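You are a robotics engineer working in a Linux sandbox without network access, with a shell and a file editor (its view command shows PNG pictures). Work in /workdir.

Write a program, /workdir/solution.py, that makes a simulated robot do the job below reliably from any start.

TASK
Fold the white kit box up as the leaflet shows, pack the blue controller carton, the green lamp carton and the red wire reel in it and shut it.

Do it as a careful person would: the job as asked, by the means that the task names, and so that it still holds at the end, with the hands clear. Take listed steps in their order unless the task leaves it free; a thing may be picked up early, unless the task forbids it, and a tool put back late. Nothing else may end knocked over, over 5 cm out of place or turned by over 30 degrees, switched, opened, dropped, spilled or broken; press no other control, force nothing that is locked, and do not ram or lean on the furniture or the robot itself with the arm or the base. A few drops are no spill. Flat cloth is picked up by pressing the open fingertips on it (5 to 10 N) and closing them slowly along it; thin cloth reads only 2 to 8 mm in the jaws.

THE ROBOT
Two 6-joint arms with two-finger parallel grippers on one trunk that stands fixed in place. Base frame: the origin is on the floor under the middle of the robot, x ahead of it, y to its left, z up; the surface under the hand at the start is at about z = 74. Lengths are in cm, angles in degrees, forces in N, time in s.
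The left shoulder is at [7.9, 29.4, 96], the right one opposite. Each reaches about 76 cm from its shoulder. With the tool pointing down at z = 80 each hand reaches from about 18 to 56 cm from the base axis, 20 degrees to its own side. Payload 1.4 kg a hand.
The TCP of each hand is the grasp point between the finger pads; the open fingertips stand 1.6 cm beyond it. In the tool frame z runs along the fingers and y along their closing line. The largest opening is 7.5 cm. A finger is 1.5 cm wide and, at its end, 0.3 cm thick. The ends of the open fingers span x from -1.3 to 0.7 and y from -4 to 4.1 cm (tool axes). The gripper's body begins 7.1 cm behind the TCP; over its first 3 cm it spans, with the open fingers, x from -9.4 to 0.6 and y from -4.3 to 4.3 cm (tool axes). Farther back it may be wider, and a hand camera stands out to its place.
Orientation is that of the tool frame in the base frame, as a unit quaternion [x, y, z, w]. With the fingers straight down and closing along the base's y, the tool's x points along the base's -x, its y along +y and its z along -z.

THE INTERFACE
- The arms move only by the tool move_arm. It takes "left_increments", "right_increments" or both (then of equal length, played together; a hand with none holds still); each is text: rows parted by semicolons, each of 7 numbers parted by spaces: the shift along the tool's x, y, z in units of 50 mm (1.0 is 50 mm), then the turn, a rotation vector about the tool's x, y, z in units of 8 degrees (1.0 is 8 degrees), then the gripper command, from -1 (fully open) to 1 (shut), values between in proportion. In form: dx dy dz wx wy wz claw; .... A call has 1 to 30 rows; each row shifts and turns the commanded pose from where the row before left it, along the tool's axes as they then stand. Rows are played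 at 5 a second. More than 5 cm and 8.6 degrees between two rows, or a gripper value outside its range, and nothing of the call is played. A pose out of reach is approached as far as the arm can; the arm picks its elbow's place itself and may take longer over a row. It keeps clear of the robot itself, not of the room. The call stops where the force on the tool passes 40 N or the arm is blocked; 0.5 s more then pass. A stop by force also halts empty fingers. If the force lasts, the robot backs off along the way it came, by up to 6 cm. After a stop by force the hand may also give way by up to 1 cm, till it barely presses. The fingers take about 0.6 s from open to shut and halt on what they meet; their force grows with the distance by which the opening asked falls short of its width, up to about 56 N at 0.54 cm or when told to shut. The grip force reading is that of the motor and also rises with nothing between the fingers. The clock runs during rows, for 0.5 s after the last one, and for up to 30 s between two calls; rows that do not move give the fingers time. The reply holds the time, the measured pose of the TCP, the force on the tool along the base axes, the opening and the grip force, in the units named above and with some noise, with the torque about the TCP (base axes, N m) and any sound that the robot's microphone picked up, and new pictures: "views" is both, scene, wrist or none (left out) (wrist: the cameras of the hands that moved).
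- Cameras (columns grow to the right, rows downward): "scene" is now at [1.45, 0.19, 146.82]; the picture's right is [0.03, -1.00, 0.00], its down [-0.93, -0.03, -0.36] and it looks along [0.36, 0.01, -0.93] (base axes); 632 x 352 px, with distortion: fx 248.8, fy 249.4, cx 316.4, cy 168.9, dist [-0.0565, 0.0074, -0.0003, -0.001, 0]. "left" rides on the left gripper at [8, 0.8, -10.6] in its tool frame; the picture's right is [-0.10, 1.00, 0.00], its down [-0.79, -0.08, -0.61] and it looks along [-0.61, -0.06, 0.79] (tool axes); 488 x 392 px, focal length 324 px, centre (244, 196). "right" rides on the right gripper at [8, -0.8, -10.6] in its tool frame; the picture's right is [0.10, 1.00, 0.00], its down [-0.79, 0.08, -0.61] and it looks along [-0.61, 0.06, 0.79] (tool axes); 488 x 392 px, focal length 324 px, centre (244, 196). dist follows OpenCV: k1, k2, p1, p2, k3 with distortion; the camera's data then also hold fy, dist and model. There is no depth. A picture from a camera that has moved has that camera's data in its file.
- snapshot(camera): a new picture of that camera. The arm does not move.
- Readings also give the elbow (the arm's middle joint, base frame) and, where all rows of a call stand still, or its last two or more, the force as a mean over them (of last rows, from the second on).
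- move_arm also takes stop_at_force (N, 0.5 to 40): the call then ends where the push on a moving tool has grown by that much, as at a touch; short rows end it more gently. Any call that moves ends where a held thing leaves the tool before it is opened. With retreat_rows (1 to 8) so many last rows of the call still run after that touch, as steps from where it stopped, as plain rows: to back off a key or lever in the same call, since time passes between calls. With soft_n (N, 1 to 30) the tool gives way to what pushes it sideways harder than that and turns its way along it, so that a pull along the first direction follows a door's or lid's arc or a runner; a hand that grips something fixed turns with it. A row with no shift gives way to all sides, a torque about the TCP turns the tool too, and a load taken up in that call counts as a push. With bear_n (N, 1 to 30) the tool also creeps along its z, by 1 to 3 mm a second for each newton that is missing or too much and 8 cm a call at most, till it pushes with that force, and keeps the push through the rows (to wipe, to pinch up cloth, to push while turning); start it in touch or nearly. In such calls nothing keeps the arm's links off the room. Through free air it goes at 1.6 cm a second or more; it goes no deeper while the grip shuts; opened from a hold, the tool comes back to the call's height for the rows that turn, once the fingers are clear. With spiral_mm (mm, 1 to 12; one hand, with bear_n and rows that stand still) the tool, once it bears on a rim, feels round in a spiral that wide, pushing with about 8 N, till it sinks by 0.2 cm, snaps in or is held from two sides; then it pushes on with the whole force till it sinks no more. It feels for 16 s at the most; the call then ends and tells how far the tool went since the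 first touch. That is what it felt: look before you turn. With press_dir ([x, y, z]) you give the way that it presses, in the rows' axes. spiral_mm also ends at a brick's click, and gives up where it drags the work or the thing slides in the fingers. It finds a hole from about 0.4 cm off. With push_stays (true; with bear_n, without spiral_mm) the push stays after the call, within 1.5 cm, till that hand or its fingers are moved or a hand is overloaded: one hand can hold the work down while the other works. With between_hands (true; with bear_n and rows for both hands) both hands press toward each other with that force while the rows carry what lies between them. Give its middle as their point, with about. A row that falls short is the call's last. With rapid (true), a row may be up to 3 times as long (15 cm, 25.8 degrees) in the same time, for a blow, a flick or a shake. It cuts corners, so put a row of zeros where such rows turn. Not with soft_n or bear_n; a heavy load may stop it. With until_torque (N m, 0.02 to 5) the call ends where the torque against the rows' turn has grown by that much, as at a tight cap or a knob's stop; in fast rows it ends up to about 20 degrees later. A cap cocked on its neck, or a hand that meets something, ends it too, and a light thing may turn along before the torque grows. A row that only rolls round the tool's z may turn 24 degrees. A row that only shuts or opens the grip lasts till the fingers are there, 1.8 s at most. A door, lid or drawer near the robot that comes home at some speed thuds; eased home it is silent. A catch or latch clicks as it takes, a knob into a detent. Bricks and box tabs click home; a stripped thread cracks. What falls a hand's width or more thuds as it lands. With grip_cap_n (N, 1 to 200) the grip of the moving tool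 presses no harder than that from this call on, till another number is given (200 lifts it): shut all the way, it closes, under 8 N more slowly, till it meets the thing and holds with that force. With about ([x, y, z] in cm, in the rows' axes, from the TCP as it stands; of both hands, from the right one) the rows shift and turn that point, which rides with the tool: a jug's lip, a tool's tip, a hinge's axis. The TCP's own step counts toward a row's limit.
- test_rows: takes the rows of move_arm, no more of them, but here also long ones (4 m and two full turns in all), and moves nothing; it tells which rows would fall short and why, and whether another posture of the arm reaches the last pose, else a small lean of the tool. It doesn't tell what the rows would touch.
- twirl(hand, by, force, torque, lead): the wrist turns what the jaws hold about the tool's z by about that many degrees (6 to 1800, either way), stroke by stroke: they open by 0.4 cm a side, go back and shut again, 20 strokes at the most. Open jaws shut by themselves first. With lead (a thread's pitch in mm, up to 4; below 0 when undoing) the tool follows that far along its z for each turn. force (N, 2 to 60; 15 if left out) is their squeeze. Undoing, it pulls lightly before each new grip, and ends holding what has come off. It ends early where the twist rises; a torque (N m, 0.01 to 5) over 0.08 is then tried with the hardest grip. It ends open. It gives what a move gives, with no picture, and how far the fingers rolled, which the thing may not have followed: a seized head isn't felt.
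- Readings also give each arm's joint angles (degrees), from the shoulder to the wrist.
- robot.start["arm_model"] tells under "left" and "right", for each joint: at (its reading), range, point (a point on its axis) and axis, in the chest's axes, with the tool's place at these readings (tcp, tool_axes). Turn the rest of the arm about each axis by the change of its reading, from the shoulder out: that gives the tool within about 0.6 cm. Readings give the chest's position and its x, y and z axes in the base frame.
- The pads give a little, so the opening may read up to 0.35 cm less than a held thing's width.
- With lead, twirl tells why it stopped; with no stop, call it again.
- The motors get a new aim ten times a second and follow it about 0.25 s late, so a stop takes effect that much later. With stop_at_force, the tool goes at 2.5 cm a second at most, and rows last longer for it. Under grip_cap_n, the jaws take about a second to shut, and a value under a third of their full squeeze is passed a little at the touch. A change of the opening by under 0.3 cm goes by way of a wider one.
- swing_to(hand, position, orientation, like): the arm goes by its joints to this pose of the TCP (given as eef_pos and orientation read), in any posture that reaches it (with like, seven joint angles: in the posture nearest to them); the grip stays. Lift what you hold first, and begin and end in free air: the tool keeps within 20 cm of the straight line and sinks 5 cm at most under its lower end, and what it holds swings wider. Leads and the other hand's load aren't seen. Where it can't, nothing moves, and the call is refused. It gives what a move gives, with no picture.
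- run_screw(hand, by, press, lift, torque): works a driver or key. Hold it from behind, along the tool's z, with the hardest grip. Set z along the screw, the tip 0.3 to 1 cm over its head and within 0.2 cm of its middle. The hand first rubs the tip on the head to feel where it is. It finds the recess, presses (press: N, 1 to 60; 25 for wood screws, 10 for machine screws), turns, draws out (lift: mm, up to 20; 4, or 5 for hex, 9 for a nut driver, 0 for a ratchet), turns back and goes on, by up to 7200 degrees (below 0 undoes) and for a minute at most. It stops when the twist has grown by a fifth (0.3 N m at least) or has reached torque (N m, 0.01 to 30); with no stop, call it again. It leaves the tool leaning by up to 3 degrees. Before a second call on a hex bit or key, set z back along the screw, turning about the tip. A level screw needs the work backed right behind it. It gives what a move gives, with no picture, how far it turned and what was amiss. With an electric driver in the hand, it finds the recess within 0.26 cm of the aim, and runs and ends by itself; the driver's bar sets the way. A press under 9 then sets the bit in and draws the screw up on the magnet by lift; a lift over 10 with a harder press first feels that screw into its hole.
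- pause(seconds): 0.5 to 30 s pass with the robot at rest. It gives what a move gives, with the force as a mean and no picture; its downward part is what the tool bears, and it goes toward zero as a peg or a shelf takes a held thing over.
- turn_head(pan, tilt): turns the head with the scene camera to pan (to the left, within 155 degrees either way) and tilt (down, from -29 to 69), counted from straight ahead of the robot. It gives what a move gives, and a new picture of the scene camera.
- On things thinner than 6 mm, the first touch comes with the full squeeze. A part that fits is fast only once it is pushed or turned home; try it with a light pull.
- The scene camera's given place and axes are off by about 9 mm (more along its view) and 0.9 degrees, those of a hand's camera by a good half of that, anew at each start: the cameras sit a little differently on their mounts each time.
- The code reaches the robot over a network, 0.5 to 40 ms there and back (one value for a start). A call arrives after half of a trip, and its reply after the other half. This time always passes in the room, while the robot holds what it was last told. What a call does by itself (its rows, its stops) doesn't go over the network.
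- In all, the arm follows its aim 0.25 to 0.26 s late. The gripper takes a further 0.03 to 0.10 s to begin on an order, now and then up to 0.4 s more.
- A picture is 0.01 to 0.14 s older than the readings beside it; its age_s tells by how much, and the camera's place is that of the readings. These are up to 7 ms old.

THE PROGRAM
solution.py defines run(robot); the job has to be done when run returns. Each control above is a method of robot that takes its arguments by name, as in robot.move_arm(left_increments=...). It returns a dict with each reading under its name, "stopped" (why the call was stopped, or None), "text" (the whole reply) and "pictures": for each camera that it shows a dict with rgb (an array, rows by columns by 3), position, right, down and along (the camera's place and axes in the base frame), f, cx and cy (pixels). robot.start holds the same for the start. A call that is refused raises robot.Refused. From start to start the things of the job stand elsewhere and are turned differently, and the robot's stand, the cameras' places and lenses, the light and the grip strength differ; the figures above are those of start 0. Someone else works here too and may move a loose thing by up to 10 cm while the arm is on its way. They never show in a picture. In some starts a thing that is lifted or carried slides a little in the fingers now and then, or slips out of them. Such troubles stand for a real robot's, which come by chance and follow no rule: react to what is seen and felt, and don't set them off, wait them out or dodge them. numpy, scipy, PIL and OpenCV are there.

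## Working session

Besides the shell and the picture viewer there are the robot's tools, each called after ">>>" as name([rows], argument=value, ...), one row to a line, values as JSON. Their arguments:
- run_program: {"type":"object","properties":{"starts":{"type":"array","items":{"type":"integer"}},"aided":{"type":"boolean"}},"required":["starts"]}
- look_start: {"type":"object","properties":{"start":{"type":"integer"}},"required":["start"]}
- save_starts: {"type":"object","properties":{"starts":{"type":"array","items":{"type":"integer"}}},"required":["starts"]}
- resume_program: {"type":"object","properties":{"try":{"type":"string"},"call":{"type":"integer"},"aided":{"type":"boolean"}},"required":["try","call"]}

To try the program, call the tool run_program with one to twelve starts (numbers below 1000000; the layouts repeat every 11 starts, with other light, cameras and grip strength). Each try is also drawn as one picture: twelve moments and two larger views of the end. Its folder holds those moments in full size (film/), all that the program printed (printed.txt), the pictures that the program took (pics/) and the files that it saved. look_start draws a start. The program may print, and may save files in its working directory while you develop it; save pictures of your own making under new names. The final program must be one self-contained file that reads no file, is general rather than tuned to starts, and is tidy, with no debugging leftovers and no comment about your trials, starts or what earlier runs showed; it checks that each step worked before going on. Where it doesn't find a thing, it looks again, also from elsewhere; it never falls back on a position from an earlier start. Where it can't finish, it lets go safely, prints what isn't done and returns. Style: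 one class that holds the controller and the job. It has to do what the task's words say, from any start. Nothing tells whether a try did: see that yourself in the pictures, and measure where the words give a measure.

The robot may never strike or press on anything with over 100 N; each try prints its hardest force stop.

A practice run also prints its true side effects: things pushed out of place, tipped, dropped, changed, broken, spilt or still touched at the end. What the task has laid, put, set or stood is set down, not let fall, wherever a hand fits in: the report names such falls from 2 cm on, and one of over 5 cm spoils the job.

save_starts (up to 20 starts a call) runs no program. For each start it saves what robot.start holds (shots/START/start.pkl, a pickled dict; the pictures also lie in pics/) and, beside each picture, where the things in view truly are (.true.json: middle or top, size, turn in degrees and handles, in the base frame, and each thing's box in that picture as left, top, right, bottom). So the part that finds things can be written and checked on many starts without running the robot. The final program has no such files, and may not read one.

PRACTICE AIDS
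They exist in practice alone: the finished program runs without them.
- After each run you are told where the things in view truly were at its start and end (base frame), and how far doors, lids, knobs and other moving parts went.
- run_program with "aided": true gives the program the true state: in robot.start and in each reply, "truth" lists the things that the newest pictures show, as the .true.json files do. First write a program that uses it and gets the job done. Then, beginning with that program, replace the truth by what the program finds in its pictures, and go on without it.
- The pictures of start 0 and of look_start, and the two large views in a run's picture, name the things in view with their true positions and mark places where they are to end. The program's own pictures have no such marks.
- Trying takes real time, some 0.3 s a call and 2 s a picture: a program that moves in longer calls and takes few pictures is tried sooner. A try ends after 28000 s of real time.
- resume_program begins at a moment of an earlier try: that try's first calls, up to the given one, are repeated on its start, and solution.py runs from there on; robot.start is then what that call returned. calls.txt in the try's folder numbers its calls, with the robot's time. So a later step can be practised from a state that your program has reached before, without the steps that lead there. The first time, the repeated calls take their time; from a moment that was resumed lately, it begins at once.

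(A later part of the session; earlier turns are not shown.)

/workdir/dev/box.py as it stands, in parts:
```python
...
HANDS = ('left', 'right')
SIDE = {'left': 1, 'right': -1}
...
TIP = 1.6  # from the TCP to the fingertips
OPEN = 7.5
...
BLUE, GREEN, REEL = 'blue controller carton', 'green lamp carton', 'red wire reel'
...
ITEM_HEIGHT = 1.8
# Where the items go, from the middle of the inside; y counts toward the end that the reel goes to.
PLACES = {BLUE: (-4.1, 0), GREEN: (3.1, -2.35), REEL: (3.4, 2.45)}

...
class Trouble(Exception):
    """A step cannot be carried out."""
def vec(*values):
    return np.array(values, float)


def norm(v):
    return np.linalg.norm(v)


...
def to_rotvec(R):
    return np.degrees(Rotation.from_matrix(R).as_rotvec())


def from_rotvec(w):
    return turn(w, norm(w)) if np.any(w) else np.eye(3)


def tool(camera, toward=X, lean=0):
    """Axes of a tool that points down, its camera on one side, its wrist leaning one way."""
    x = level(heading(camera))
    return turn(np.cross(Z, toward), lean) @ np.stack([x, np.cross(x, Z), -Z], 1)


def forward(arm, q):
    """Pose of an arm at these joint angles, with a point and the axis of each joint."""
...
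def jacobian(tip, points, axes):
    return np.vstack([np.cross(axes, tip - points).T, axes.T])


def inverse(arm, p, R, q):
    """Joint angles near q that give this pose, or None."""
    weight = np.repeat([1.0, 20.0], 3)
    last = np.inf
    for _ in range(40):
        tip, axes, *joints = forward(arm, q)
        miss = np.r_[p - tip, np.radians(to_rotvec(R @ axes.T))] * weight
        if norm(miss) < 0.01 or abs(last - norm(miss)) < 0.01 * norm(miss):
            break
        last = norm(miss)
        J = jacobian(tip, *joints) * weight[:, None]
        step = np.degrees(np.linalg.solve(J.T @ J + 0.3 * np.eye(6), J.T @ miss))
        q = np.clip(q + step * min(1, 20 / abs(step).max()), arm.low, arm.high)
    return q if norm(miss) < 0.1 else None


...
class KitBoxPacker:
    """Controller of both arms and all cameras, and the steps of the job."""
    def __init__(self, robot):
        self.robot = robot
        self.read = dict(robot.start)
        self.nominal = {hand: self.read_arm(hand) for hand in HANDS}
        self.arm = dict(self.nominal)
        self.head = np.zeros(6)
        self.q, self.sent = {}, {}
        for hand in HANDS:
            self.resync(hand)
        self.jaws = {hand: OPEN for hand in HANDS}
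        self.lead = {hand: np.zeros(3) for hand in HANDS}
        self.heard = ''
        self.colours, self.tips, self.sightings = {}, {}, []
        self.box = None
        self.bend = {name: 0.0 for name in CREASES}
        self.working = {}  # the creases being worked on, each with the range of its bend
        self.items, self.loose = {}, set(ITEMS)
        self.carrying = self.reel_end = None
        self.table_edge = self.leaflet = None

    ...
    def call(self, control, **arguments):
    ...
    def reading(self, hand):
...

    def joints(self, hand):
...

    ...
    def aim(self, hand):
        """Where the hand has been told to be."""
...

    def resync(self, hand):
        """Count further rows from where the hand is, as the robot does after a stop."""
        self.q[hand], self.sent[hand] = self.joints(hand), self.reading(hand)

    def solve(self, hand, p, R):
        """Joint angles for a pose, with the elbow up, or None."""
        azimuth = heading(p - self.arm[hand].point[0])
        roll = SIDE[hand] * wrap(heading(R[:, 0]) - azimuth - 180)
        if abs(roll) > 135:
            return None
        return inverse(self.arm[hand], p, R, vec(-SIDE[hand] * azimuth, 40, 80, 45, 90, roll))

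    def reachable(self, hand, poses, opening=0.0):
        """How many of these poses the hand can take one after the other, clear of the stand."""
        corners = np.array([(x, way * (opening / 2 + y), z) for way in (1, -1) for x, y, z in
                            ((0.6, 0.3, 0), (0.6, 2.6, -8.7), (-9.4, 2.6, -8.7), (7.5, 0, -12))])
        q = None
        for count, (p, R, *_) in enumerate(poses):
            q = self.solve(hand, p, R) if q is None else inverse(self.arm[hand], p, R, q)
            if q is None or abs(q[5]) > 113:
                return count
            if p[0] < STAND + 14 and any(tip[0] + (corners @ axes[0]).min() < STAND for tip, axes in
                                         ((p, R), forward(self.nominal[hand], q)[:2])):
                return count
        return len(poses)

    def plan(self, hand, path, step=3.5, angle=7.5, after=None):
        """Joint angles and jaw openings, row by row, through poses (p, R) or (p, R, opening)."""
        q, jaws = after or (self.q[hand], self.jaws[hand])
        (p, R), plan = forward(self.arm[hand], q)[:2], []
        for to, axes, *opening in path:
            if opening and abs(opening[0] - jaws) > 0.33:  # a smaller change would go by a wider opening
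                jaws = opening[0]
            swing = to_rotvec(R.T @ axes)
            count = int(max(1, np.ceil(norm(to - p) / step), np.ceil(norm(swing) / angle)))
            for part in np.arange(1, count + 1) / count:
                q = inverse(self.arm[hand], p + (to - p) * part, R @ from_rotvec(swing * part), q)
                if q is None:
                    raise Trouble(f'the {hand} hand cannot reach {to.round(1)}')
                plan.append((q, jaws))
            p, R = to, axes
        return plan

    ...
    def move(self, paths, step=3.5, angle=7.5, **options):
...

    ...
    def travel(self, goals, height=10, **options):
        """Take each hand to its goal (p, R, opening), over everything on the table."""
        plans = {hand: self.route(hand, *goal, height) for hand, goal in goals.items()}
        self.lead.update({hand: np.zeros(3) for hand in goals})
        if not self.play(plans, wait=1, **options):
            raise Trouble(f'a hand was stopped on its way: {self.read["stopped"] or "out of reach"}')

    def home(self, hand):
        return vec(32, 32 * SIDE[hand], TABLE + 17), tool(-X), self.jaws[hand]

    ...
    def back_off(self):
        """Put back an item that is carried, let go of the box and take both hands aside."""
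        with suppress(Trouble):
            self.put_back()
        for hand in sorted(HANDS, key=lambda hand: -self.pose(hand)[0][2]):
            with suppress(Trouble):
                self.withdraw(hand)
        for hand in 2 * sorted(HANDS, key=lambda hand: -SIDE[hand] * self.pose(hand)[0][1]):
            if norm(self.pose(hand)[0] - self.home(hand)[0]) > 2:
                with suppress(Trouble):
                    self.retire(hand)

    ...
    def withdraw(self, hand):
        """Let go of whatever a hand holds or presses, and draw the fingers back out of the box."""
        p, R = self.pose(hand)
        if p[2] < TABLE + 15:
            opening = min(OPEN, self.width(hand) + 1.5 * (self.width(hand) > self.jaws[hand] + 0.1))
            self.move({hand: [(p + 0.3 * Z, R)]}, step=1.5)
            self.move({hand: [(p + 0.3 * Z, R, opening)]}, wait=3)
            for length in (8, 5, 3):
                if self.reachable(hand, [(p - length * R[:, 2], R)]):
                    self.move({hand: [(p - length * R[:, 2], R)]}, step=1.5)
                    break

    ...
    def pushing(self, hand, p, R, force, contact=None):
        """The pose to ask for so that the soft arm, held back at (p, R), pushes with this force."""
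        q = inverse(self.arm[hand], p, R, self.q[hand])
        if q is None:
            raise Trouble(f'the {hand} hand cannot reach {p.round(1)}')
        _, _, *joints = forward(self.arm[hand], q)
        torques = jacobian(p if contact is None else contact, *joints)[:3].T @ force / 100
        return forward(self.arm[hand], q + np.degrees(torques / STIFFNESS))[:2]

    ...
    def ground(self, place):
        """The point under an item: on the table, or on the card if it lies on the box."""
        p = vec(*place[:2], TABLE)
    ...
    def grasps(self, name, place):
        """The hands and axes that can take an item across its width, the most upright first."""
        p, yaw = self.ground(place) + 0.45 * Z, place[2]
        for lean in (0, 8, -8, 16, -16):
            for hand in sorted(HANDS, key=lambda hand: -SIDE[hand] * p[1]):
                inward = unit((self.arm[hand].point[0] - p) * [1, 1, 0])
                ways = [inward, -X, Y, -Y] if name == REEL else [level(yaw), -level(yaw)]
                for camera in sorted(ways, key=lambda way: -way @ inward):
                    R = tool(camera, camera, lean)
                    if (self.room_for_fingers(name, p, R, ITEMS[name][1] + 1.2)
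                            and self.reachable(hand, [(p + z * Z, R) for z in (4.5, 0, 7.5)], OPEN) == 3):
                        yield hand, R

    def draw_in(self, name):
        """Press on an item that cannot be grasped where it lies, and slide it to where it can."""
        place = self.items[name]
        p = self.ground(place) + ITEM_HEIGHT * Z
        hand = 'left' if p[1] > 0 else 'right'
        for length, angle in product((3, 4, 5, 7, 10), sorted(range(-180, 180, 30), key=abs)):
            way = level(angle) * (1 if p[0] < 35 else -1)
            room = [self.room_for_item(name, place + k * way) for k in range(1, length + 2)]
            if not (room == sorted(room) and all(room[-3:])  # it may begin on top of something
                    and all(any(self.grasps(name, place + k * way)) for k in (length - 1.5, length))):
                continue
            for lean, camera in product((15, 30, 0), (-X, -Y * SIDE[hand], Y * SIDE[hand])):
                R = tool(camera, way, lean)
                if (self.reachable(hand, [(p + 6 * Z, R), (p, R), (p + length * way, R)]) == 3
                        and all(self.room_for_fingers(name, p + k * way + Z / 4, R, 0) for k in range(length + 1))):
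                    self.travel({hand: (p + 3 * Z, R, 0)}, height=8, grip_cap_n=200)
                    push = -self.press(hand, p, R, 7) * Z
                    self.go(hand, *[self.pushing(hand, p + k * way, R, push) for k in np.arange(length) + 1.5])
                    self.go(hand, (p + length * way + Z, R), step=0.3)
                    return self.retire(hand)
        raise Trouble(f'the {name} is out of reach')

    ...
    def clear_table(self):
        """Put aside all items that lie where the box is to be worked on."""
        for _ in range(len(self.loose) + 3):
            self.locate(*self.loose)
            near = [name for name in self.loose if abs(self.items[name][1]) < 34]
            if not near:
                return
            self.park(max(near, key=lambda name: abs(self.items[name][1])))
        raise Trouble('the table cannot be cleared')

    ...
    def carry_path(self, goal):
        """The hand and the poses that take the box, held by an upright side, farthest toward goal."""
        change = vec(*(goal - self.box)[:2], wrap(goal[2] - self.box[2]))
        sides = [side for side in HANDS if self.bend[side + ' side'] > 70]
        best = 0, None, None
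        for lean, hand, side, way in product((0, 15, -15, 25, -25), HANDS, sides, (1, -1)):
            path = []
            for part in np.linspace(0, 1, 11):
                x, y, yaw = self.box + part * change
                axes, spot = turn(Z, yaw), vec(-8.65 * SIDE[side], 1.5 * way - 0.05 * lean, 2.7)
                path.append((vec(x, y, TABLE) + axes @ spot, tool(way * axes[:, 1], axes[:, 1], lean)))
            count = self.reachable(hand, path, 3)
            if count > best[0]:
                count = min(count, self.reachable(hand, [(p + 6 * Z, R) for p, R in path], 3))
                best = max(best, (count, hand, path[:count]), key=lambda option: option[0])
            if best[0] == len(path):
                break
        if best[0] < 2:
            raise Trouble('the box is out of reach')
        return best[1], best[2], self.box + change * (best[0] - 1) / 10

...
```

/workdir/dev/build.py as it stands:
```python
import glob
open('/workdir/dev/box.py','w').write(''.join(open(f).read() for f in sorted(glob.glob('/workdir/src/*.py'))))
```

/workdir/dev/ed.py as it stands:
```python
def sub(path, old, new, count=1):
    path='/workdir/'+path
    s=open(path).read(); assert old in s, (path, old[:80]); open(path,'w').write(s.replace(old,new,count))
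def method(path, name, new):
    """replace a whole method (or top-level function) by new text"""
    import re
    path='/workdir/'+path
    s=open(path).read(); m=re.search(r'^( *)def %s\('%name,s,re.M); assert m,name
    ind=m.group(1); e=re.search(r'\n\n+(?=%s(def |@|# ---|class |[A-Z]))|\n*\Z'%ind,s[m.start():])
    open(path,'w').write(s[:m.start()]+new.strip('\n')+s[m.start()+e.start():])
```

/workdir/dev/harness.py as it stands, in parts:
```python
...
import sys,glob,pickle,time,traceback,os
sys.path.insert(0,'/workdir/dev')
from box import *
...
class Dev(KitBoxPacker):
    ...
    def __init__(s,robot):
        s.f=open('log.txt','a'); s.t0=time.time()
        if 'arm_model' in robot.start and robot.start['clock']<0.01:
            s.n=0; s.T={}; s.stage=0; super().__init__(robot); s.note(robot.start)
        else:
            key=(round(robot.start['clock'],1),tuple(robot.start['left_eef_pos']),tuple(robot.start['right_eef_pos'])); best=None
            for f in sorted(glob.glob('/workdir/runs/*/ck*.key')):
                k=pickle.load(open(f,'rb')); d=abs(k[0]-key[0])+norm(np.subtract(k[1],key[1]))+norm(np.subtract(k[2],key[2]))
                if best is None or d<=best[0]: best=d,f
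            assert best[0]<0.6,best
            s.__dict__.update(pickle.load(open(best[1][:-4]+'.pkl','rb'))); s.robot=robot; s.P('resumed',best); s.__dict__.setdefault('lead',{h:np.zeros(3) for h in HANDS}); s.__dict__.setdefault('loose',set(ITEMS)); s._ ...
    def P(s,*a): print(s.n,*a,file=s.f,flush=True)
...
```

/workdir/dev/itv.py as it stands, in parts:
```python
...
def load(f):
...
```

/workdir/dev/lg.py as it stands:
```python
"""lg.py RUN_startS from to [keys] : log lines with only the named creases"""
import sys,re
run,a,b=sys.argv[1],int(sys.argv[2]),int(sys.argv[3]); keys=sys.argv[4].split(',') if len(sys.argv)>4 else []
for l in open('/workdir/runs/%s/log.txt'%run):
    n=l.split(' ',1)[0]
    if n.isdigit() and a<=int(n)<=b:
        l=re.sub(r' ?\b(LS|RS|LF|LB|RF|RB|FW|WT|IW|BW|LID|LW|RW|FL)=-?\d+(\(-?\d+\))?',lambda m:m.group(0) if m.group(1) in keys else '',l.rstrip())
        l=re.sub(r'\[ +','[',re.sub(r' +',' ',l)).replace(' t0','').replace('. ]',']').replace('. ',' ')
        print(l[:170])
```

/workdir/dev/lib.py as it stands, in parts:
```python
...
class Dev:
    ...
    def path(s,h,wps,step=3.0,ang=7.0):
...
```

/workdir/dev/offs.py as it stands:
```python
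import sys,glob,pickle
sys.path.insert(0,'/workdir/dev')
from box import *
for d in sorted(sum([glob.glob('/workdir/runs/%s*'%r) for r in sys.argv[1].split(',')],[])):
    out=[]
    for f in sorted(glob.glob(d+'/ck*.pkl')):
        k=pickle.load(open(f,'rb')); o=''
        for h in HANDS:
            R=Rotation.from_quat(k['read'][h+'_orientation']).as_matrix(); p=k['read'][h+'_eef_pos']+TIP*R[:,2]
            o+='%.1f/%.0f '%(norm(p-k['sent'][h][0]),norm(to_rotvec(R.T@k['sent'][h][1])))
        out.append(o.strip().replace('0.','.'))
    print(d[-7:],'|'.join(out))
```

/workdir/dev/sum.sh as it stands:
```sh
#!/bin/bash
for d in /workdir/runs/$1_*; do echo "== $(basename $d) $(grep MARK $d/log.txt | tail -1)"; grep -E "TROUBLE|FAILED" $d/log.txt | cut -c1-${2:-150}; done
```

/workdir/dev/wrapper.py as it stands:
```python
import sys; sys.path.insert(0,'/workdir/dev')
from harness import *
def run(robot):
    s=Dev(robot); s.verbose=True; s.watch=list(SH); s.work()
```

```bash
cd /workdir && cat > tmp/e1.py <<'E'
import sys; sys.path.insert(0,'/workdir/dev')
from ed import *
sub('src/a_head.py','''def inverse(arm, p, R, q):
    """Joint angles near q that give this pose, or None."""
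    weight = np.repeat([1.0, 20.0], 3)
''','''def inverse(arm, p, R, q, slack=0.3):
    """Joint angles near q that give this pose, the tool's axes within `slack` degrees; or None."""
    weight = np.repeat([1.0, 0.1 / np.radians(slack)], 3)
''')
sub('src/a_head.py','GREEN: (3.1, -2.35)','GREEN: (3.1, -2.65)')
sub('src/b_motion.py','''        self.q, self.sent = {}, {}
''','''        self.q, self.sent, self.adrift = {}, {}, set()
''')
sub('src/b_motion.py','''        self.q[hand], self.sent[hand] = self.joints(hand), self.reading(hand)
''','''        self.q[hand], self.sent[hand] = self.joints(hand), self.reading(hand)
        self.adrift.add(hand)

    def anchor(self, hand):
        """Name the pose outright: after a stop, the robot may count from a slightly different one."""
        p, R = self.sent[hand]
        with suppress(Trouble):
            reply = self.call('swing_to', hand=hand, position=list(p - TIP * R[:, 2]),
                              orientation=list(Rotation.from_matrix(R).as_quat()),
                              like=self.read[hand + '_joint angles'])
            (self.resync if reply['stopped'] else self.adrift.remove)(hand)
''')
sub('src/b_motion.py','''    def reachable(self, hand, poses, opening=0.0):''','''    def nearest(self, hand, p, R, q):
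        """Joint angles near q for a pose; at the end of the wrist's range, the tool may lean a little."""
        for slack in (0.3, 3):
            found = inverse(self.arm[hand], p, R, q, slack)
            if found is not None:
                return found
        raise Trouble(f'the {hand} hand cannot reach {p.round(1)}')

    def reachable(self, hand, poses):''')
sub('src/b_motion.py','way * (opening / 2 + y)','way * (OPEN / 2 + y)')
sub('src/b_motion.py','''                q = inverse(self.arm[hand], p + (to - p) * part, R @ from_rotvec(swing * part), q)
                if q is None:
                    raise Trouble(f'the {hand} hand cannot reach {to.round(1)}')
''','''                q = self.nearest(hand, p + (to - p) * part, R @ from_rotvec(swing * part), q)
''')
sub('src/b_motion.py','''        q = inverse(self.arm[hand], p, R, self.q[hand])
        if q is None:
            raise Trouble(f'the {hand} hand cannot reach {p.round(1)}')
''','''        q = self.nearest(hand, p, R, self.q[hand])
''')
sub('src/b_motion.py','''            raise Trouble(f'a hand was stopped on its way: {self.read["stopped"] or "out of reach"}')
''','''            raise Trouble(f'a hand was stopped on its way: {self.read["stopped"] or "out of reach"}')
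        for hand in sorted(self.adrift & set(goals)):
            self.anchor(hand)
''')
sub('src/b_motion.py','''            self.move({hand: [(p + 0.3 * Z, R)]}, step=1.5)
            self.move({hand: [(p + 0.3 * Z, R, opening)]}, wait=3)
''','''            with suppress(Trouble):
                self.move({hand: [(p + 0.3 * Z, R)]}, step=1.5)
            self.move({hand: [(*self.aim(hand), opening)]}, wait=3)
''')
sub('src/d_items.py','for z in (4.5, 0, 7.5)], OPEN) == 3','for z in (4.5, 0, 7.5)]) == 3')
sub('src/e_fold.py','self.reachable(hand, path, 3)','self.reachable(hand, path)')
sub('src/e_fold.py','for p, R in path], 3))','for p, R in path]))')
sub('src/d_items.py','''        p = self.ground(place) + ITEM_HEIGHT * Z
        hand = 'left' if p[1] > 0 else 'right'
''','''        top = self.ground(place) + ITEM_HEIGHT * Z
        hand = 'left' if top[1] > 0 else 'right'
''')
sub('src/d_items.py','(1 if p[0] < 35 else -1)','(1 if top[0] < 35 else -1)')
sub('src/d_items.py','''            for lean, camera in product((15, 30, 0), (-X, -Y * SIDE[hand], Y * SIDE[hand])):
                R = tool(camera, way, lean)
''','''            for ahead, lean, camera in product((0, 1.2), (15, 30, 0), (-X, -Y * SIDE[hand], Y * SIDE[hand])):
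                p, R = top + ahead * way, tool(camera, way, lean)
''')
sub('src/d_items.py','''        """Put aside all items that lie where the box is to be worked on."""''','''        """Put aside all items that lie where the box is to be worked on, or half hidden by the stand."""''')
sub('src/d_items.py','if abs(self.items[name][1]) < 34]','if abs(self.items[name][1]) < 34 or self.items[name][0] < 23]')
sub('dev/harness.py',"s.__dict__.setdefault('reel_end',None);","s.__dict__.setdefault('reel_end',None); s.__dict__.setdefault('adrift',set(HANDS));")
E
python3 tmp/e1.py && python3 dev/build.py && grep -n "def inverse" -A16 dev/box.py && cat src/c_vision.py | sed -n 1,260p
```

```text
139:def inverse(arm, p, R, q, slack=0.3):
140-    """Joint angles near q that give this pose, the tool's axes within `slack` degrees; or None."""
141-    weight = np.repeat([1.0, 0.1 / np.radians(slack)], 3)
142-    last = np.inf
143-    for _ in range(40):
144-        tip, axes, *joints = forward(arm, q)
145-        miss = np.r_[p - tip, np.radians(to_rotvec(R @ axes.T))] * weight
146-        if norm(miss) < 0.01 or abs(last - norm(miss)) < 0.01 * norm(miss):
147-            break
148-        last = norm(miss)
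149-        J = jacobian(tip, *joints) * weight[:, None]
150-        step = np.degrees(np.linalg.solve(J.T @ J + 0.3 * np.eye(6), J.T @ miss))
151-        q = np.clip(q + step * min(1, 20 / abs(step).max()), arm.low, arm.high)
152-    return q if norm(miss) < 0.1 else None
153-
154-
155-def with_errors(arm, errors):
    # ---------------------------------------------------------------- pictures

    def view(self, name):
        """A new picture, with the camera at its calibrated place and the robot masked out."""
        if name != 'scene':
            self.call('pause', seconds=0.5)
        view = camera_of(self.call('snapshot', camera=name)['pictures'][name])
        view.name, view.given = name, (view.p, view.R)
        view.q = None if name == 'scene' else self.joints(name)
        view.p, view.R = self.camera_pose(view, self.arm, self.head)
        view.mask = self.robot_mask(view)
        if name not in self.colours:
            self.colours[name] = self.learn_colours(view)
        self.colour(view, *self.colours[name])
        return view

    @staticmethod
    def colour(view, wood, card):
        blueness = view.rgb[..., 2] - wood[2] / wood[0] * view.rgb[..., 0]
        darkness = 0.5 * np.maximum(0.8 * wood[0] - view.rgb[..., 0], 0)
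        view.card = gaussian_filter([blueness, blueness + darkness], (0, 0.6, 0.6))
        view.balanced = view.rgb / card

    def camera_pose(self, view, arms, head):
        p, R = view.given
        if view.name == 'scene':
            return p + head[:3], from_rotvec(head[3:]) @ R
        nominal, arm = self.nominal[view.name], arms[view.name]
        (read, read_axes), (true, true_axes) = forward(nominal, view.q)[:2], forward(arm, view.q)[:2]
        axes = R @ nominal.eye_axes.T
        tip = true + (p - axes @ nominal.eye - read)
        axes = true_axes @ read_axes.T @ axes
        return tip + axes @ arm.eye, axes @ arm.eye_axes

    def robot_mask(self, view):
        mask = np.zeros(view.rgb.shape[:2], np.uint8)
        for hand in HANDS:
            tip, R, joints, _ = forward(self.arm[hand], self.joints(hand))
            own, half = view.name == hand, self.width(hand) / 2
            margin = 0.35 if hand in self.tips else 1.0
            margin += 0 if own else 0.4
            solids = [[(x, y, z) for x in (1, -9.6) for y in (-6.5, 6.5) for z in (-8.3, -13)]]
            sections = ((margin, -0.5, 0.25), (-4, -4.2, 1.0), (-8.7, -9.4, 2.6))
            for way in (1, -1):
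                solids += [[(x, way * (half + y), z) for z, fin, thick in pair
                            for x in (0.6 + margin, fin - margin) for y in (-margin, thick + margin)]
                           for pair in (sections[:2], sections[1:])]
            solids = [tip + np.array(solid) @ R.T for solid in solids]
            if not own:
                ball = np.vstack([np.eye(3), -np.eye(3)])
                wrist = tip - 16 * R[:, 2]
                for a, b, radius in ((wrist, tip + R @ self.arm[hand].eye, 3.2),
                                     (wrist, joints[4], 6.5), (joints[4], joints[3], 7),
                                     (joints[3], joints[2], 8), (joints[2], joints[1], 8)):
                    solids.append(np.vstack([a + radius * ball, b + radius * ball]))
            for solid in solids:
                if ((solid - view.p) @ view.R[:, 2] > 3).any():
                    outline = cv2.convexHull(project(view, solid).astype(np.int32))
                    cv2.fillConvexPoly(mask, outline, 1)
        return mask

    @staticmethod
    def learn_colours(view):
        """The colours that this camera gives to the wood and to the white card."""
        table = grid(28, 62, -35, 35, TABLE, 0.4)
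        colours = resample(view, view.rgb, table)[resample(view, view.mask, table, 1) == 0]
        colours = colours[colours[:, 0] > 40]
        if len(colours) < 200:
            raise Trouble(f'the {view.name} camera does not see the table')
        ratio = colours[:, 2] / colours[:, 0]
        split = np.mean(np.percentile(ratio, [5, 92]))
        return np.median(colours[ratio < split], 0), np.median(colours[ratio >= split], 0)

    def cardness(self, view, points):
        """From -1 for wood to 1 for card at these points, and 0 where the view cannot tell."""
        wood, card = self.colours[view.name]
        colours = resample(view, view.balanced, points)
        ratio, low = colours[..., 2] / (colours[..., 0] + 1e-3), wood[2] / wood[0] * card[0] / card[2]
        score = np.clip(2 * (ratio - low) / (1 - low) - 1, -1, 1)
        seen = (resample(view, view.mask, points, 1) == 0) & (colours[..., 0] > 0.15)
        return (score * seen * np.where(score > 0, np.minimum(colours[..., 0] / 0.6, 1), 1)).astype(np.float32)

    # ---------------------------------------------------------------- the box

    def search_box(self, view, turns, bend):
        """Score and pose of the best match of the box's silhouette, turned by any of these angles."""
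        step, reach = 0.5, 32
        x, y, yaw = self.box
        around = grid(x - reach, x + reach + 0.1, y - reach, y + reach + 0.1, TABLE, step)
        depth, _ = cast(panel_frames(self.box, bend), view.p, around.reshape(-1, 3) - view.p)
        shape = (depth < 2).reshape(around.shape[:2]).astype(np.float32)
        template = 2.5 * shape - 1.5 * cv2.dilate(shape, np.ones((11, 11)))
        seen = self.cardness(view, grid(15 - reach, 70 + reach, -40 - reach, 40 + reach, TABLE, step))
        matches = []
        for angle in turns:
            spin = cv2.getRotationMatrix2D((reach / step, reach / step), float(angle), 1)
            scores = cv2.matchTemplate(seen, cv2.warpAffine(template, spin, shape.shape), cv2.TM_CCORR)
            _, score, _, (column, row) = cv2.minMaxLoc(scores)
            matches.append((score, 15 + row * step, -40 + column * step, wrap(yaw + angle)))
        return max(matches)[0], vec(*max(matches)[1:])

    @staticmethod
    def fit(views, box, bend, spread, reach):
        """Fit the box's edges to the views.

        The unknowns are the box's x, y and yaw, the bends, and a shift and a turn of each camera.
        `spread` is how far each may stray, `reach` how far off an edge is first looked for.
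        """
        first = 3 + len(CREASES)
        prior = np.r_[box, [bend[name] for name in CREASES], np.zeros(6 * len(views))]
        state, free = prior.copy(), np.flatnonzero(spread)
        pull = np.diag(spread[free] ** -2.0)

        def unpack(x):
            cameras = [nudged(view, change) for view, change in zip(views, x[first:].reshape(-1, 6))]
            return panel_frames(x[:3], dict(zip(CREASES, x[3:first]))), cameras

        def misses(x):
            frames, cameras = unpack(x)
            return np.concatenate([((project(camera, edge_points(frames, which)) - target) * normals).sum(1)
                                   for camera, (which, target, normals, *_) in zip(cameras, matches)])

        for span in np.r_[np.geomspace(reach, 0.2, int(3 + 2 * np.sqrt(reach))), 0.2]:
            frames, cameras = unpack(state)
            matches = []
            for camera in cameras:
                which, pixels, normals, kind = visible_edges(frames, camera, np.arange(len(EDGE_POINT)))
                window = max(2, span * camera.lens[0, 0] / norm(camera.p - frames[1][0]))
                shift, clear = find_edges(camera, pixels, normals, kind, window)
                matches.append((which, pixels + shift[:, None] * normals, normals, clear,
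                                np.full(len(which), window)))
            which, _, _, clear, window = (np.concatenate(part) for part in zip(*matches))
            miss = misses(state)
            J = np.stack([misses(state + 0.01 * np.eye(len(state))[k]) - miss for k in free], 1) / 0.01
            for share in (0.6, 0.4, 0.25, 0.18):
                scale = np.maximum(share * window, 0.7)
                weight = clear / (1 + (miss / scale) ** 2) ** 2 / (2 * scale) ** 2
                knowledge = J.T @ (J * weight[:, None])
                change = -np.linalg.solve(knowledge + pull,
                                          J.T @ (weight * miss) + pull @ (state - prior)[free])
                state[free] += change
                miss = miss + J @ change
        good = (clear > 0.25) & (abs(miss) < 1.5)
        return SimpleNamespace(
            box=state[:3], bend=dict(zip(CREASES, state[3:first])), cameras=unpack(state)[1],
            knowledge=knowledge, good=good, panel=EDGE_PANEL[which],
            share=good.sum() / (len(good) + 10))

    def sight_blank(self, view, slack):
        """Locate a camera against the flat blank, for the calibration; None if that fails."""
        spread = np.r_[np.zeros(3 + len(CREASES)), np.repeat([slack, 2 * slack], 3)]
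        for reach in (2 * slack, slack, 3 * slack):
            fit = self.fit([view], self.box, self.bend, spread, reach)
            if fit.share > 0.7 and fit.good.sum() > 100:
                camera, R = fit.cameras[0], turn(Z, self.box[2])
                noise = np.linalg.inv(fit.knowledge + 1e-3 * np.eye(6)) + np.diag(np.repeat([0.05, 0.15], 3) ** 2)
                return SimpleNamespace(
                    name=view.name, given=view.given, q=view.q, p=(camera.p - self.at(0, 0, 0)) @ R,
                    R=R.T @ camera.R, weight=np.linalg.cholesky(np.linalg.inv(noise)).T)
        return None

    def find_tips(self, hand, views):
        """The directions, in the hand camera's axes, in which it sees its two open fingertips."""
        brightest = cv2.GaussianBlur(np.max([view.rgb.mean(2) for view in views], 0), (0, 0), 0.7)
        camera = placed(views[0], self.nominal[hand].eye, self.nominal[hand].eye_axes)
        found = []
        for way in (1, -1):
            tip = vec(0.48, way * 3.98, 0)
            left, top = project(camera, tip).astype(int) - 45
            window = brightest[top:top + 100, left:left + 90]
            dark, light = np.percentile(window, [2, 60])
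            _, labels = cv2.connectedComponents((window < (dark + light) / 2).astype(np.uint8))
            rows, columns = np.nonzero(np.isin(labels, labels[-1]) & (labels > 0))
            if light > 2.2 * dark and len(rows) and rows.min() > 0:
                pixel = left + columns[rows <= rows.min() + 2].mean(), top + rows.min()
                found.append((tip, rays(camera, [pixel])[0] @ camera.R))
        return found

    def calibrate(self):
        """Work out the errors of the arms and cameras from pictures of the flat blank."""
        stations = ((0, 6, 15, 0, 0), (-6, 9, 8, 0, 35), (5, 5, 10, -70, 0), (-4, 0, 9, 30, -10),
                    (3, 8, 11, -125, 5), (2, -3, 8, 0, 22), (-8, 4, 12, -35, 12))
        before = self.look(moved=2).box
        sightings = [self.sight_blank(self.view('scene'), 1.0)]
        for hand in HANDS:
            side, shoulder = SIDE[hand], self.arm[hand].point[0] * [1, 1, 0] + TABLE * Z
            middle = self.at(0, 3, 0) - shoulder
            middle = shoulder + middle * min(1, 44 / norm(middle))
            views = []
            for x, y, z, roll, lean in stations:
                goal = middle + (x, side * y, z), tool(level(180 + side * roll), side * Y, lean), OPEN
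                if self.reachable(hand, [goal]) and goal[0][0] < self.leaflet - 14:
                    self.travel({hand: goal}, height=8)
                    views.append(self.view(hand))
            self.retire(hand)
            found = [self.sight_blank(view, 0.8 if self.sightings else 1.8) for view in views]
            if sum(sighting is not None for sighting in found) < 3:
                raise Trouble(f'the {hand} camera does not make out the blank')
            sightings += found
            self.tips[hand] = self.find_tips(hand, views)
        change = self.look(moved=1).box - before
        if norm(change[:2]) > 0.5 or abs(wrap(change[2])) > 1.5:
            raise Trouble('the blank has moved')
        self.sightings.append((before, [sighting for sighting in sightings if sighting]))
        self.adjust()

    def adjust(self):
        """Choose the errors, and the places of the blank, that fit all sightings best."""
        spread = np.r_[ARM_ERRORS, ARM_ERRORS, HEAD_ERRORS, [5, 5, 8] * len(self.sightings)]

        def unpack(x):
            x = x * spread
            arms = {hand: with_errors(self.nominal[hand], errors)
                    for hand, errors in zip(HANDS, x[:36].reshape(2, 18))}
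            boxes = [box + change for (box, _), change in zip(self.sightings, x[42:].reshape(-1, 3))]
            return arms, x[36:42], boxes

        def misses(x):
            arms, head, boxes = unpack(x)
            parts = [x]
            for box, (_, sightings) in zip(boxes, self.sightings):
                origin, axes = vec(*box[:2], TABLE), turn(Z, box[2])
                for seen in sightings:
                    p, R = self.camera_pose(seen, arms, head)
                    miss = np.r_[p - origin - axes @ seen.p, to_rotvec(R @ (axes @ seen.R).T)]
                    parts.append(seen.weight @ miss)
            for hand, arm in arms.items():
                for tip, direction in self.tips[hand]:
                    local = (tip - arm.eye) @ arm.eye_axes
                    parts.append((local - local[2] * direction)[:2] / 0.04)
            return np.concatenate(parts)

        best = least_squares(misses, np.zeros(len(spread)), loss='soft_l1', f_scale=2.5, max_nfev=25).x
        self.arm, self.head, boxes = unpack(best)
        self.box = boxes[-1]

    def at(self, x, y, z):
        """A point of the box frame in the base frame."""
        return vec(*self.box[:2], TABLE) + self.way(vec(x, y, z))

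    def way(self, direction):
        return turn(Z, self.box[2]) @ direction

    def best_bend(self, views, name):
        """That angle of a crease for which the views show the most edges on and around its panels."""
        moving = {name}
        for panel, (parent, *_) in PANELS.items():
            if parent in moving:
                moving.add(panel)
        own = np.isin(EDGE_PANEL, [NAMES.index(panel) for panel in moving])
        points = edge_points(panel_frames(self.box, {**self.bend, name: 45}), np.arange(len(EDGE_POINT)))
        which = np.flatnonzero(own | (np.linalg.norm(points - points[own].mean(0), axis=1) < 9))

        def evidence(angle):
            frames = panel_frames(self.box, {**self.bend, name: angle})
            total = 2 * np.exp(-0.5 * ((angle - self.bend[name]) / 8) ** 2)
            for view in views:
                _, *edges = visible_edges(frames, view, which)
                window = max(1.5, 0.35 * view.lens[0, 0] / norm(view.p - frames[1][0]))
                shift, clear = find_edges(view, *edges, window)
```

```bash
cd /workdir && cat > tmp/e1.py <<'E'
import sys; sys.path.insert(0,'/workdir/dev')
from ed import *
sub('src/a_head.py','''        J = jacobian(tip, *joints) * weight[:, None]
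''','''        J = jacobian(tip, *joints) * weight[:, None]
        J *= np.where(J.T @ miss > 0, q < arm.high, q > arm.low)
''')
E
python3 tmp/e1.py && python3 dev/build.py && cat > tmp/t.py <<'E'
import sys,pickle,time; sys.path.insert(0,'/workdir/dev')
from box import *
np.set_printoptions(precision=2,suppress=True)
k=pickle.load(open('/workdir/runs/081_start57/ck0887.pkl','rb'))
s=KitBoxPacker.__new__(KitBoxPacker); s.__dict__.update(k); s.adrift=set()
arm=s.arm['right']; print(arm.low,arm.high)
p=vec(36.1,-10.3,77.2); q=s.solve('right',p,tool(-X,-Y,0))
for lean in range(-20,-45,-2):
    R=tool(-X,-Y,lean)
    try:
        q2=s.nearest('right',p,R,q); t,A=forward(arm,q2)[:2]; print(lean,q2,norm(t-p).round(2),norm(to_rotvec(A.T@R)).round(2),s.solve('right',p,R) is not None); q=q2
    except Trouble as e: print(lean,e)
# draw_in feasibility over the table
class T(KitBoxPacker):
    def travel(s,goals,**kw): s.got=goals; raise StopIteration
s.__class__=T; s.table_edge=14
t=time.time()
for x in (16.5,17.5,18.7,20,22):
    o=''
    for y in (-44,-35,-28,-20,-10,20,30,40):
        for yaw in (0,90):
            s.items={GREEN:vec(x,y,yaw)}
            if any(s.grasps(GREEN,s.items[GREEN])): o+='G'; continue
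            try: s.draw_in(GREEN)
            except StopIteration: o+='d'
            except Trouble: o+='-'
        o+=' '
    print(x,o,'%.0fs'%(time.time()-t))
E
python3 tmp/t.py
```

```text
[-147.  -87.    3.  -87.    3. -117.] [172. 117. 174.  87. 177. 117.]
-20 [ 38.58  50.04  79.81  63.   107.63  38.66] 0.0 0.0 True
-22 [ 39.2   51.5   77.7   65.14 109.02  39.64] 0.0 0.0 True
-24 [ 39.81  53.02  75.5   67.34 110.39  40.65] 0.0 0.0 True
-26 [ 40.4   54.62  73.22  69.61 111.72  41.67] 0.0 0.0 True
-28 [ 40.96  56.28  70.84  71.95 113.01  42.72] 0.0 0.0 True
-30 [ 41.52  58.02  68.35  74.37 114.27  43.8 ] 0.0 0.0 True
-32 [ 42.05  59.83  65.75  76.87 115.5   44.9 ] 0.0 0.0 True
-34 [ 42.56  61.74  63.01  79.46 116.69  46.03] 0.0 0.0 True
-36 [ 43.05  63.74  60.12  82.16 117.85  47.18] 0.0 0.0 True
-38 [ 43.53  65.84  57.05  84.97 118.97  48.36] 0.0 0.0 True
-40 [ 44.    67.39  54.86  87.   120.05  49.36] 0.0 0.46 False
-42 [ 44.49  67.45  55.07  87.   121.11  49.9 ] 0.0 1.96 False
-44 the right hand cannot reach [ 36.1 -10.3  77.2]
16.5 -- -- -- -- -- -- -- --  31s
17.5 dd dd dd -- -- dd dd dd  55s
18.7 dd dd dd -- -- dd dd dd  77s
20 dd dd dd -- -- dd dd dd  97s
22 Gd Gd dd -d -- Gd Gd Gd  108s
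```

```bash
cd /workdir && cp dev/wrapper.py solution.py
```

```text
(no output)
```

>>> resume_program(try="081_start57", call=887, aided=true)

```text
start 57: the program ran to its end; ended at 1567 s after 135 calls; force stops 0; side effects: none; picture: runs/083_start57/film.png
truly, at the start (base frame, cm): white kit box middle [37.2, 7.1, 74.1], turned -94.0 degrees; blue controller carton middle [22.4, 28.5, 74.9], turned -149.0 degrees; white kit box inside top [37.4, 7.1, 74.3], turned -94.0 degrees; green lamp carton middle [21.4, -28.6, 74.9], turned -104.0 degrees; red wire reel middle [54.5, -27.0, 74.9], turned -81.0 degrees; white kit box front wall middle [28.0, 7.7, 74.1], turned to -0.0 degrees (shut 90.0, open 0.0); white kit box wall top middle [25.1, 7.8, 74.1], turned to -0.0 degrees (shut 90.0, open 0.0); white kit box inner wall middle [22.3, 8.0, 74.1], turned to -0.0 degrees (shut 90.0, open 0.0); white kit box left front ear middle [28.7, 18.8, 74.1], turned to -0.0 degrees (shut 90.0, open 0.0); white kit box left side middle [37.9, 18.3, 74.1], turned to -0.0 degrees (shut 90.0, open 0.0); white kit box right front ear middle [27.3, -3.5, 74.1], turned to -0.0 degrees (shut 90.0, open 0.0); white kit box right side middle [36.5, -4.1, 74.1], turned to -0.0 degrees (shut 90.0, open 0.0); white kit box back wall middle [46.4, 6.5, 74.1], turned to -0.0 degrees (shut 90.0, open 0.0); white kit box left back ear middle [47.1, 17.7, 74.1], turned to 0.0 degrees (shut 90.0, open 0.0); white kit box right back ear middle [45.7, -4.7, 74.1], turned to 0.0 degrees (shut 90.0, open 0.0); white kit box lid middle [55.1, 6.0, 74.1], turned to -0.0 degrees (shut 90.0, open 0.0)
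truly, at the end (base frame, cm): white kit box middle [35.6, 2.6, 74.1], turned -179.0 degrees; blue controller carton middle [39.3, 2.0, 75.2], turned 91.0 degrees; white kit box inside top [35.6, 2.5, 74.3], turned -179.0 degrees; green lamp carton middle [32.5, 5.0, 75.2], turned 0.0 degrees; red wire reel middle [32.2, -0.2, 75.2], turned -64.0 degrees; white kit box wall top middle [35.5, 9.0, 79.3], turned to 83.3 degrees (shut 90.0, open 0.0); white kit box front wall middle [35.5, 9.3, 76.7], turned to 89.5 degrees (shut 90.0, open 0.0); white kit box inner wall middle [35.5, 8.6, 76.8], turned to 95.8 degrees (shut 90.0, open 0.0); white kit box lid flap middle [35.5, 8.2, 76.5], turned to 84.6 degrees (shut 90.0, open 0.0); white kit box back wall middle [35.7, -4.1, 76.7], turned to 87.7 degrees (shut 90.0, open 0.0); white kit box right back ear middle [29.9, -3.8, 76.7], turned to 89.7 degrees (shut 90.0, open 0.0); white kit box lid middle [35.6, 1.9, 78.9], turned to 95.2 degrees (shut 90.0, open 0.0); white kit box right side middle [26.9, 2.5, 76.7], turned to 89.8 degrees (shut 90.0, open 0.0); white kit box left back ear middle [41.5, -3.6, 76.7], turned to 89.5 degrees (shut 90.0, open 0.0); white kit box left side middle [44.3, 2.7, 76.7], turned to 90.0 degrees (shut 90.0, open 0.0); white kit box left lid wing middle [43.6, 2.2, 77.0], turned to 95.6 degrees (shut 90.0, open 0.0)
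truly, parts that move: white kit box front wall turns from 90 (shut) to 0 (open) degrees: -0 at the start, -0 to 90.6 on the way, 89.5 at the end; white kit box wall top turns from 90 (shut) to 0 (open) degrees: -0 at the start, -0 to 83.3 on the way, 83.3 at the end; white kit box inner wall turns from 90 (shut) to 0 (open) degrees: -0 at the start, -0 to 95.9 on the way, 95.8 at the end; white kit box left front ear turns from 90 (shut) to 0 (open) degrees: -0 at the start, -0 to -0 on the way, -0 at the end; white kit box left side turns from 90 (shut) to 0 (open) degrees: -0 at the start, -0 to 90.1 on the way, 90 at the end; white kit box right front ear turns from 90 (shut) to 0 (open) degrees: -0 at the start, -0 to 89.6 on the way, 89.6 at the end; white kit box right side turns from 90 (shut) to 0 (open) degrees: -0 at the start, -0 to 89.8 on the way, 89.8 at the end; white kit box back wall turns from 90 (shut) to 0 (open) degrees: -0 at the start, -0 to 90.5 on the way, 87.7 at the end
```

```bash
cd /workdir && dev/sum.sh 083 && python3 dev/lg.py 083_start57 886 945 | grep -v hardest | cut -c1-150 | head -60; python3 dev/offs.py 083
```

```text
== 083_start57 1022 MARK 13 shut the lid clock 1566.7 real 193
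887 resumed (np.float64(0.05977725364273302), '/workdir/runs/081_start57/ck0887.key')
888 look 0.81 box [35.9 1.7 -181] err [0.4 -0.1 0]
889 item gree s None
889 item red s [28.6 -37.6 0] err [0.2 0.1 0]
891 item gree r None
893 item gree l None
894 locate/travel B35.5,1.8,179
895 travel/anchor B35.5,1.8,179
896 travel/anchor B35.5,1.8,179
897 item gree s [19.7 -35.3 78.8] err [1 -0 -7.2]
898 retire/travel B35.5,1.8,179
899 draw_in/travel r[15.9 37 5.1] F[-1 0 2] w0.0 B35.5,1.8,179
900 draw_in/press r[16 37.1 2.2] F[0 0 5] w0.0 B35.5,1.8,179
901 pick/draw_in r[9.4 33.7 2.2] F[1 2 2] w0.0 B35.5,1.8,179
902 pick/draw_in r[9.6 33.7 2.7] F[-2 0 -2] w0.0 B35.5,1.8,179
903 retire/travel B35.5,1.8,179
904 item gree s [25.6 -32.3 86.1] err [0.5 -0.1 0.1]
905 pick/travel r[9.9 34.2 6.5] F[0 -1 1] w7.5 B35.5,1.8,179
907 item gree r [25.6 -32.3 86.1] err [0.5 -0.1 0.1]
908 pick/settle r[9.9 34.2 2.8] F[1 0 1] w7.5 B35.5,1.8,179
909 pack/pick r[9.9 34.3 0.6] F[0 0 0] w7.5 B35.5,1.8,179
910 pick/grip r[9.7 34.2 0.5] F[-1 1 0] w3.7 B35.5,1.8,179
911 pack/travel r[3.1 -2.6 7.3] F[1 1 0] w3.7 B35.5,1.8,179
914 look r 0.69 box [36.1 1.6 -181.3] err [0.6 -0.2 -0.3]
916 item gree r [32.9 4.3 -2.2] err [0.5 -0.1 -1.2]
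917 pack/settle r[3.1 -2.5 7.2] F[4 3 -1] w3.7 B35.5,1.8,179
918 pack/settle r[3.1 -2.4 7] F[-1 1 0] w3.7 B35.5,1.8,179
919 pack/release r[3.2 -2.4 0.9] F[0 0 1] w3.7 B35.5,1.8,179
920 release/grip r[3.2 -2.3 0.8] F[1 1 0] w4.6 B35.5,2.1,179
921 pack/release r[3 -2.6 7.7] F[-1 0 -2] w4.6 B35.5,2.1,179
923 item gree r [33.1 4.3 -2.5] err [0.7 -0.1 -1.5]
924 retire/travel B35.5,2.1,179
925 MARK 11 pack the green lamp carton clock 1416.0 real 48
926 look 0.84 box [36 1.9 -181.1] err [0.5 -0.2 -0.1]
927 item red s [29 -38.1 0] err [0.2 0.1 0]
928 pick/travel r[6.5 40.1 6.8] F[0 0 1] w7.5 B35.5,2.1,179
930 item red r [29 -38.3 0] err [0.2 -0.1 0]
931 pick/settle r[6.4 40.4 3] F[1 0 1] w7.5 B35.5,2.1,179
932 pick/settle r[6.2 40.4 2.7] F[2 -1 1] w7.5 B35.5,2.1,179
933 pack/pick r[6.2 40.4 0.4] F[0 0 2] w7.5 B35.5,2.1,179
934 pick/grip r[6.2 40.4 0.3] F[-2 1 0] w4.7 B35.5,2.1,179
935 pack/travel r[3.4 2.6 7.2] F[2 3 -1] w4.7 B35.5,2.1,179
938 look r 0.59 box [36.1 1.9 -181.4] err [0.6 -0.2 -0.4]
940 item red r [32.6 -0.4 0] err [0.6 -0.2 0]
941 pack/settle r[3.5 2.9 7.1] F[-1 -3 -1] w4.7 B35.5,2.1,179
942 pack/settle r[3.5 2.9 7] F[1 0 1] w4.7 B35.5,2.1,179
943 pack/release r[3.5 2.9 0.8] F[1 1 1] w4.7 B35.5,2.1,179
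944 release/grip r[3.5 3 0.8] F[2 2 1] w5.6 B35.5,2.1,179
945 pack/release r[3.2 2.8 7.8] F[0 0 -1] w5.6 B35.5,2.1,179
start57 .1/1 .3/1|.1/1 .2/1|.3/1 .2/1
```

```bash
cd /workdir && python3 - <<'E'
import sys; sys.path.insert(0,'/workdir/dev')
from ed import *
sub('src/a_head.py','GREEN: (3.1, -2.65), REEL: (3.4, 2.45)','GREEN: (3.1, -2.5), REEL: (3.4, 2.5)')
E
python3 dev/build.py && cp dev/box.py dev/box_084.py
```

```text
(no output)
```

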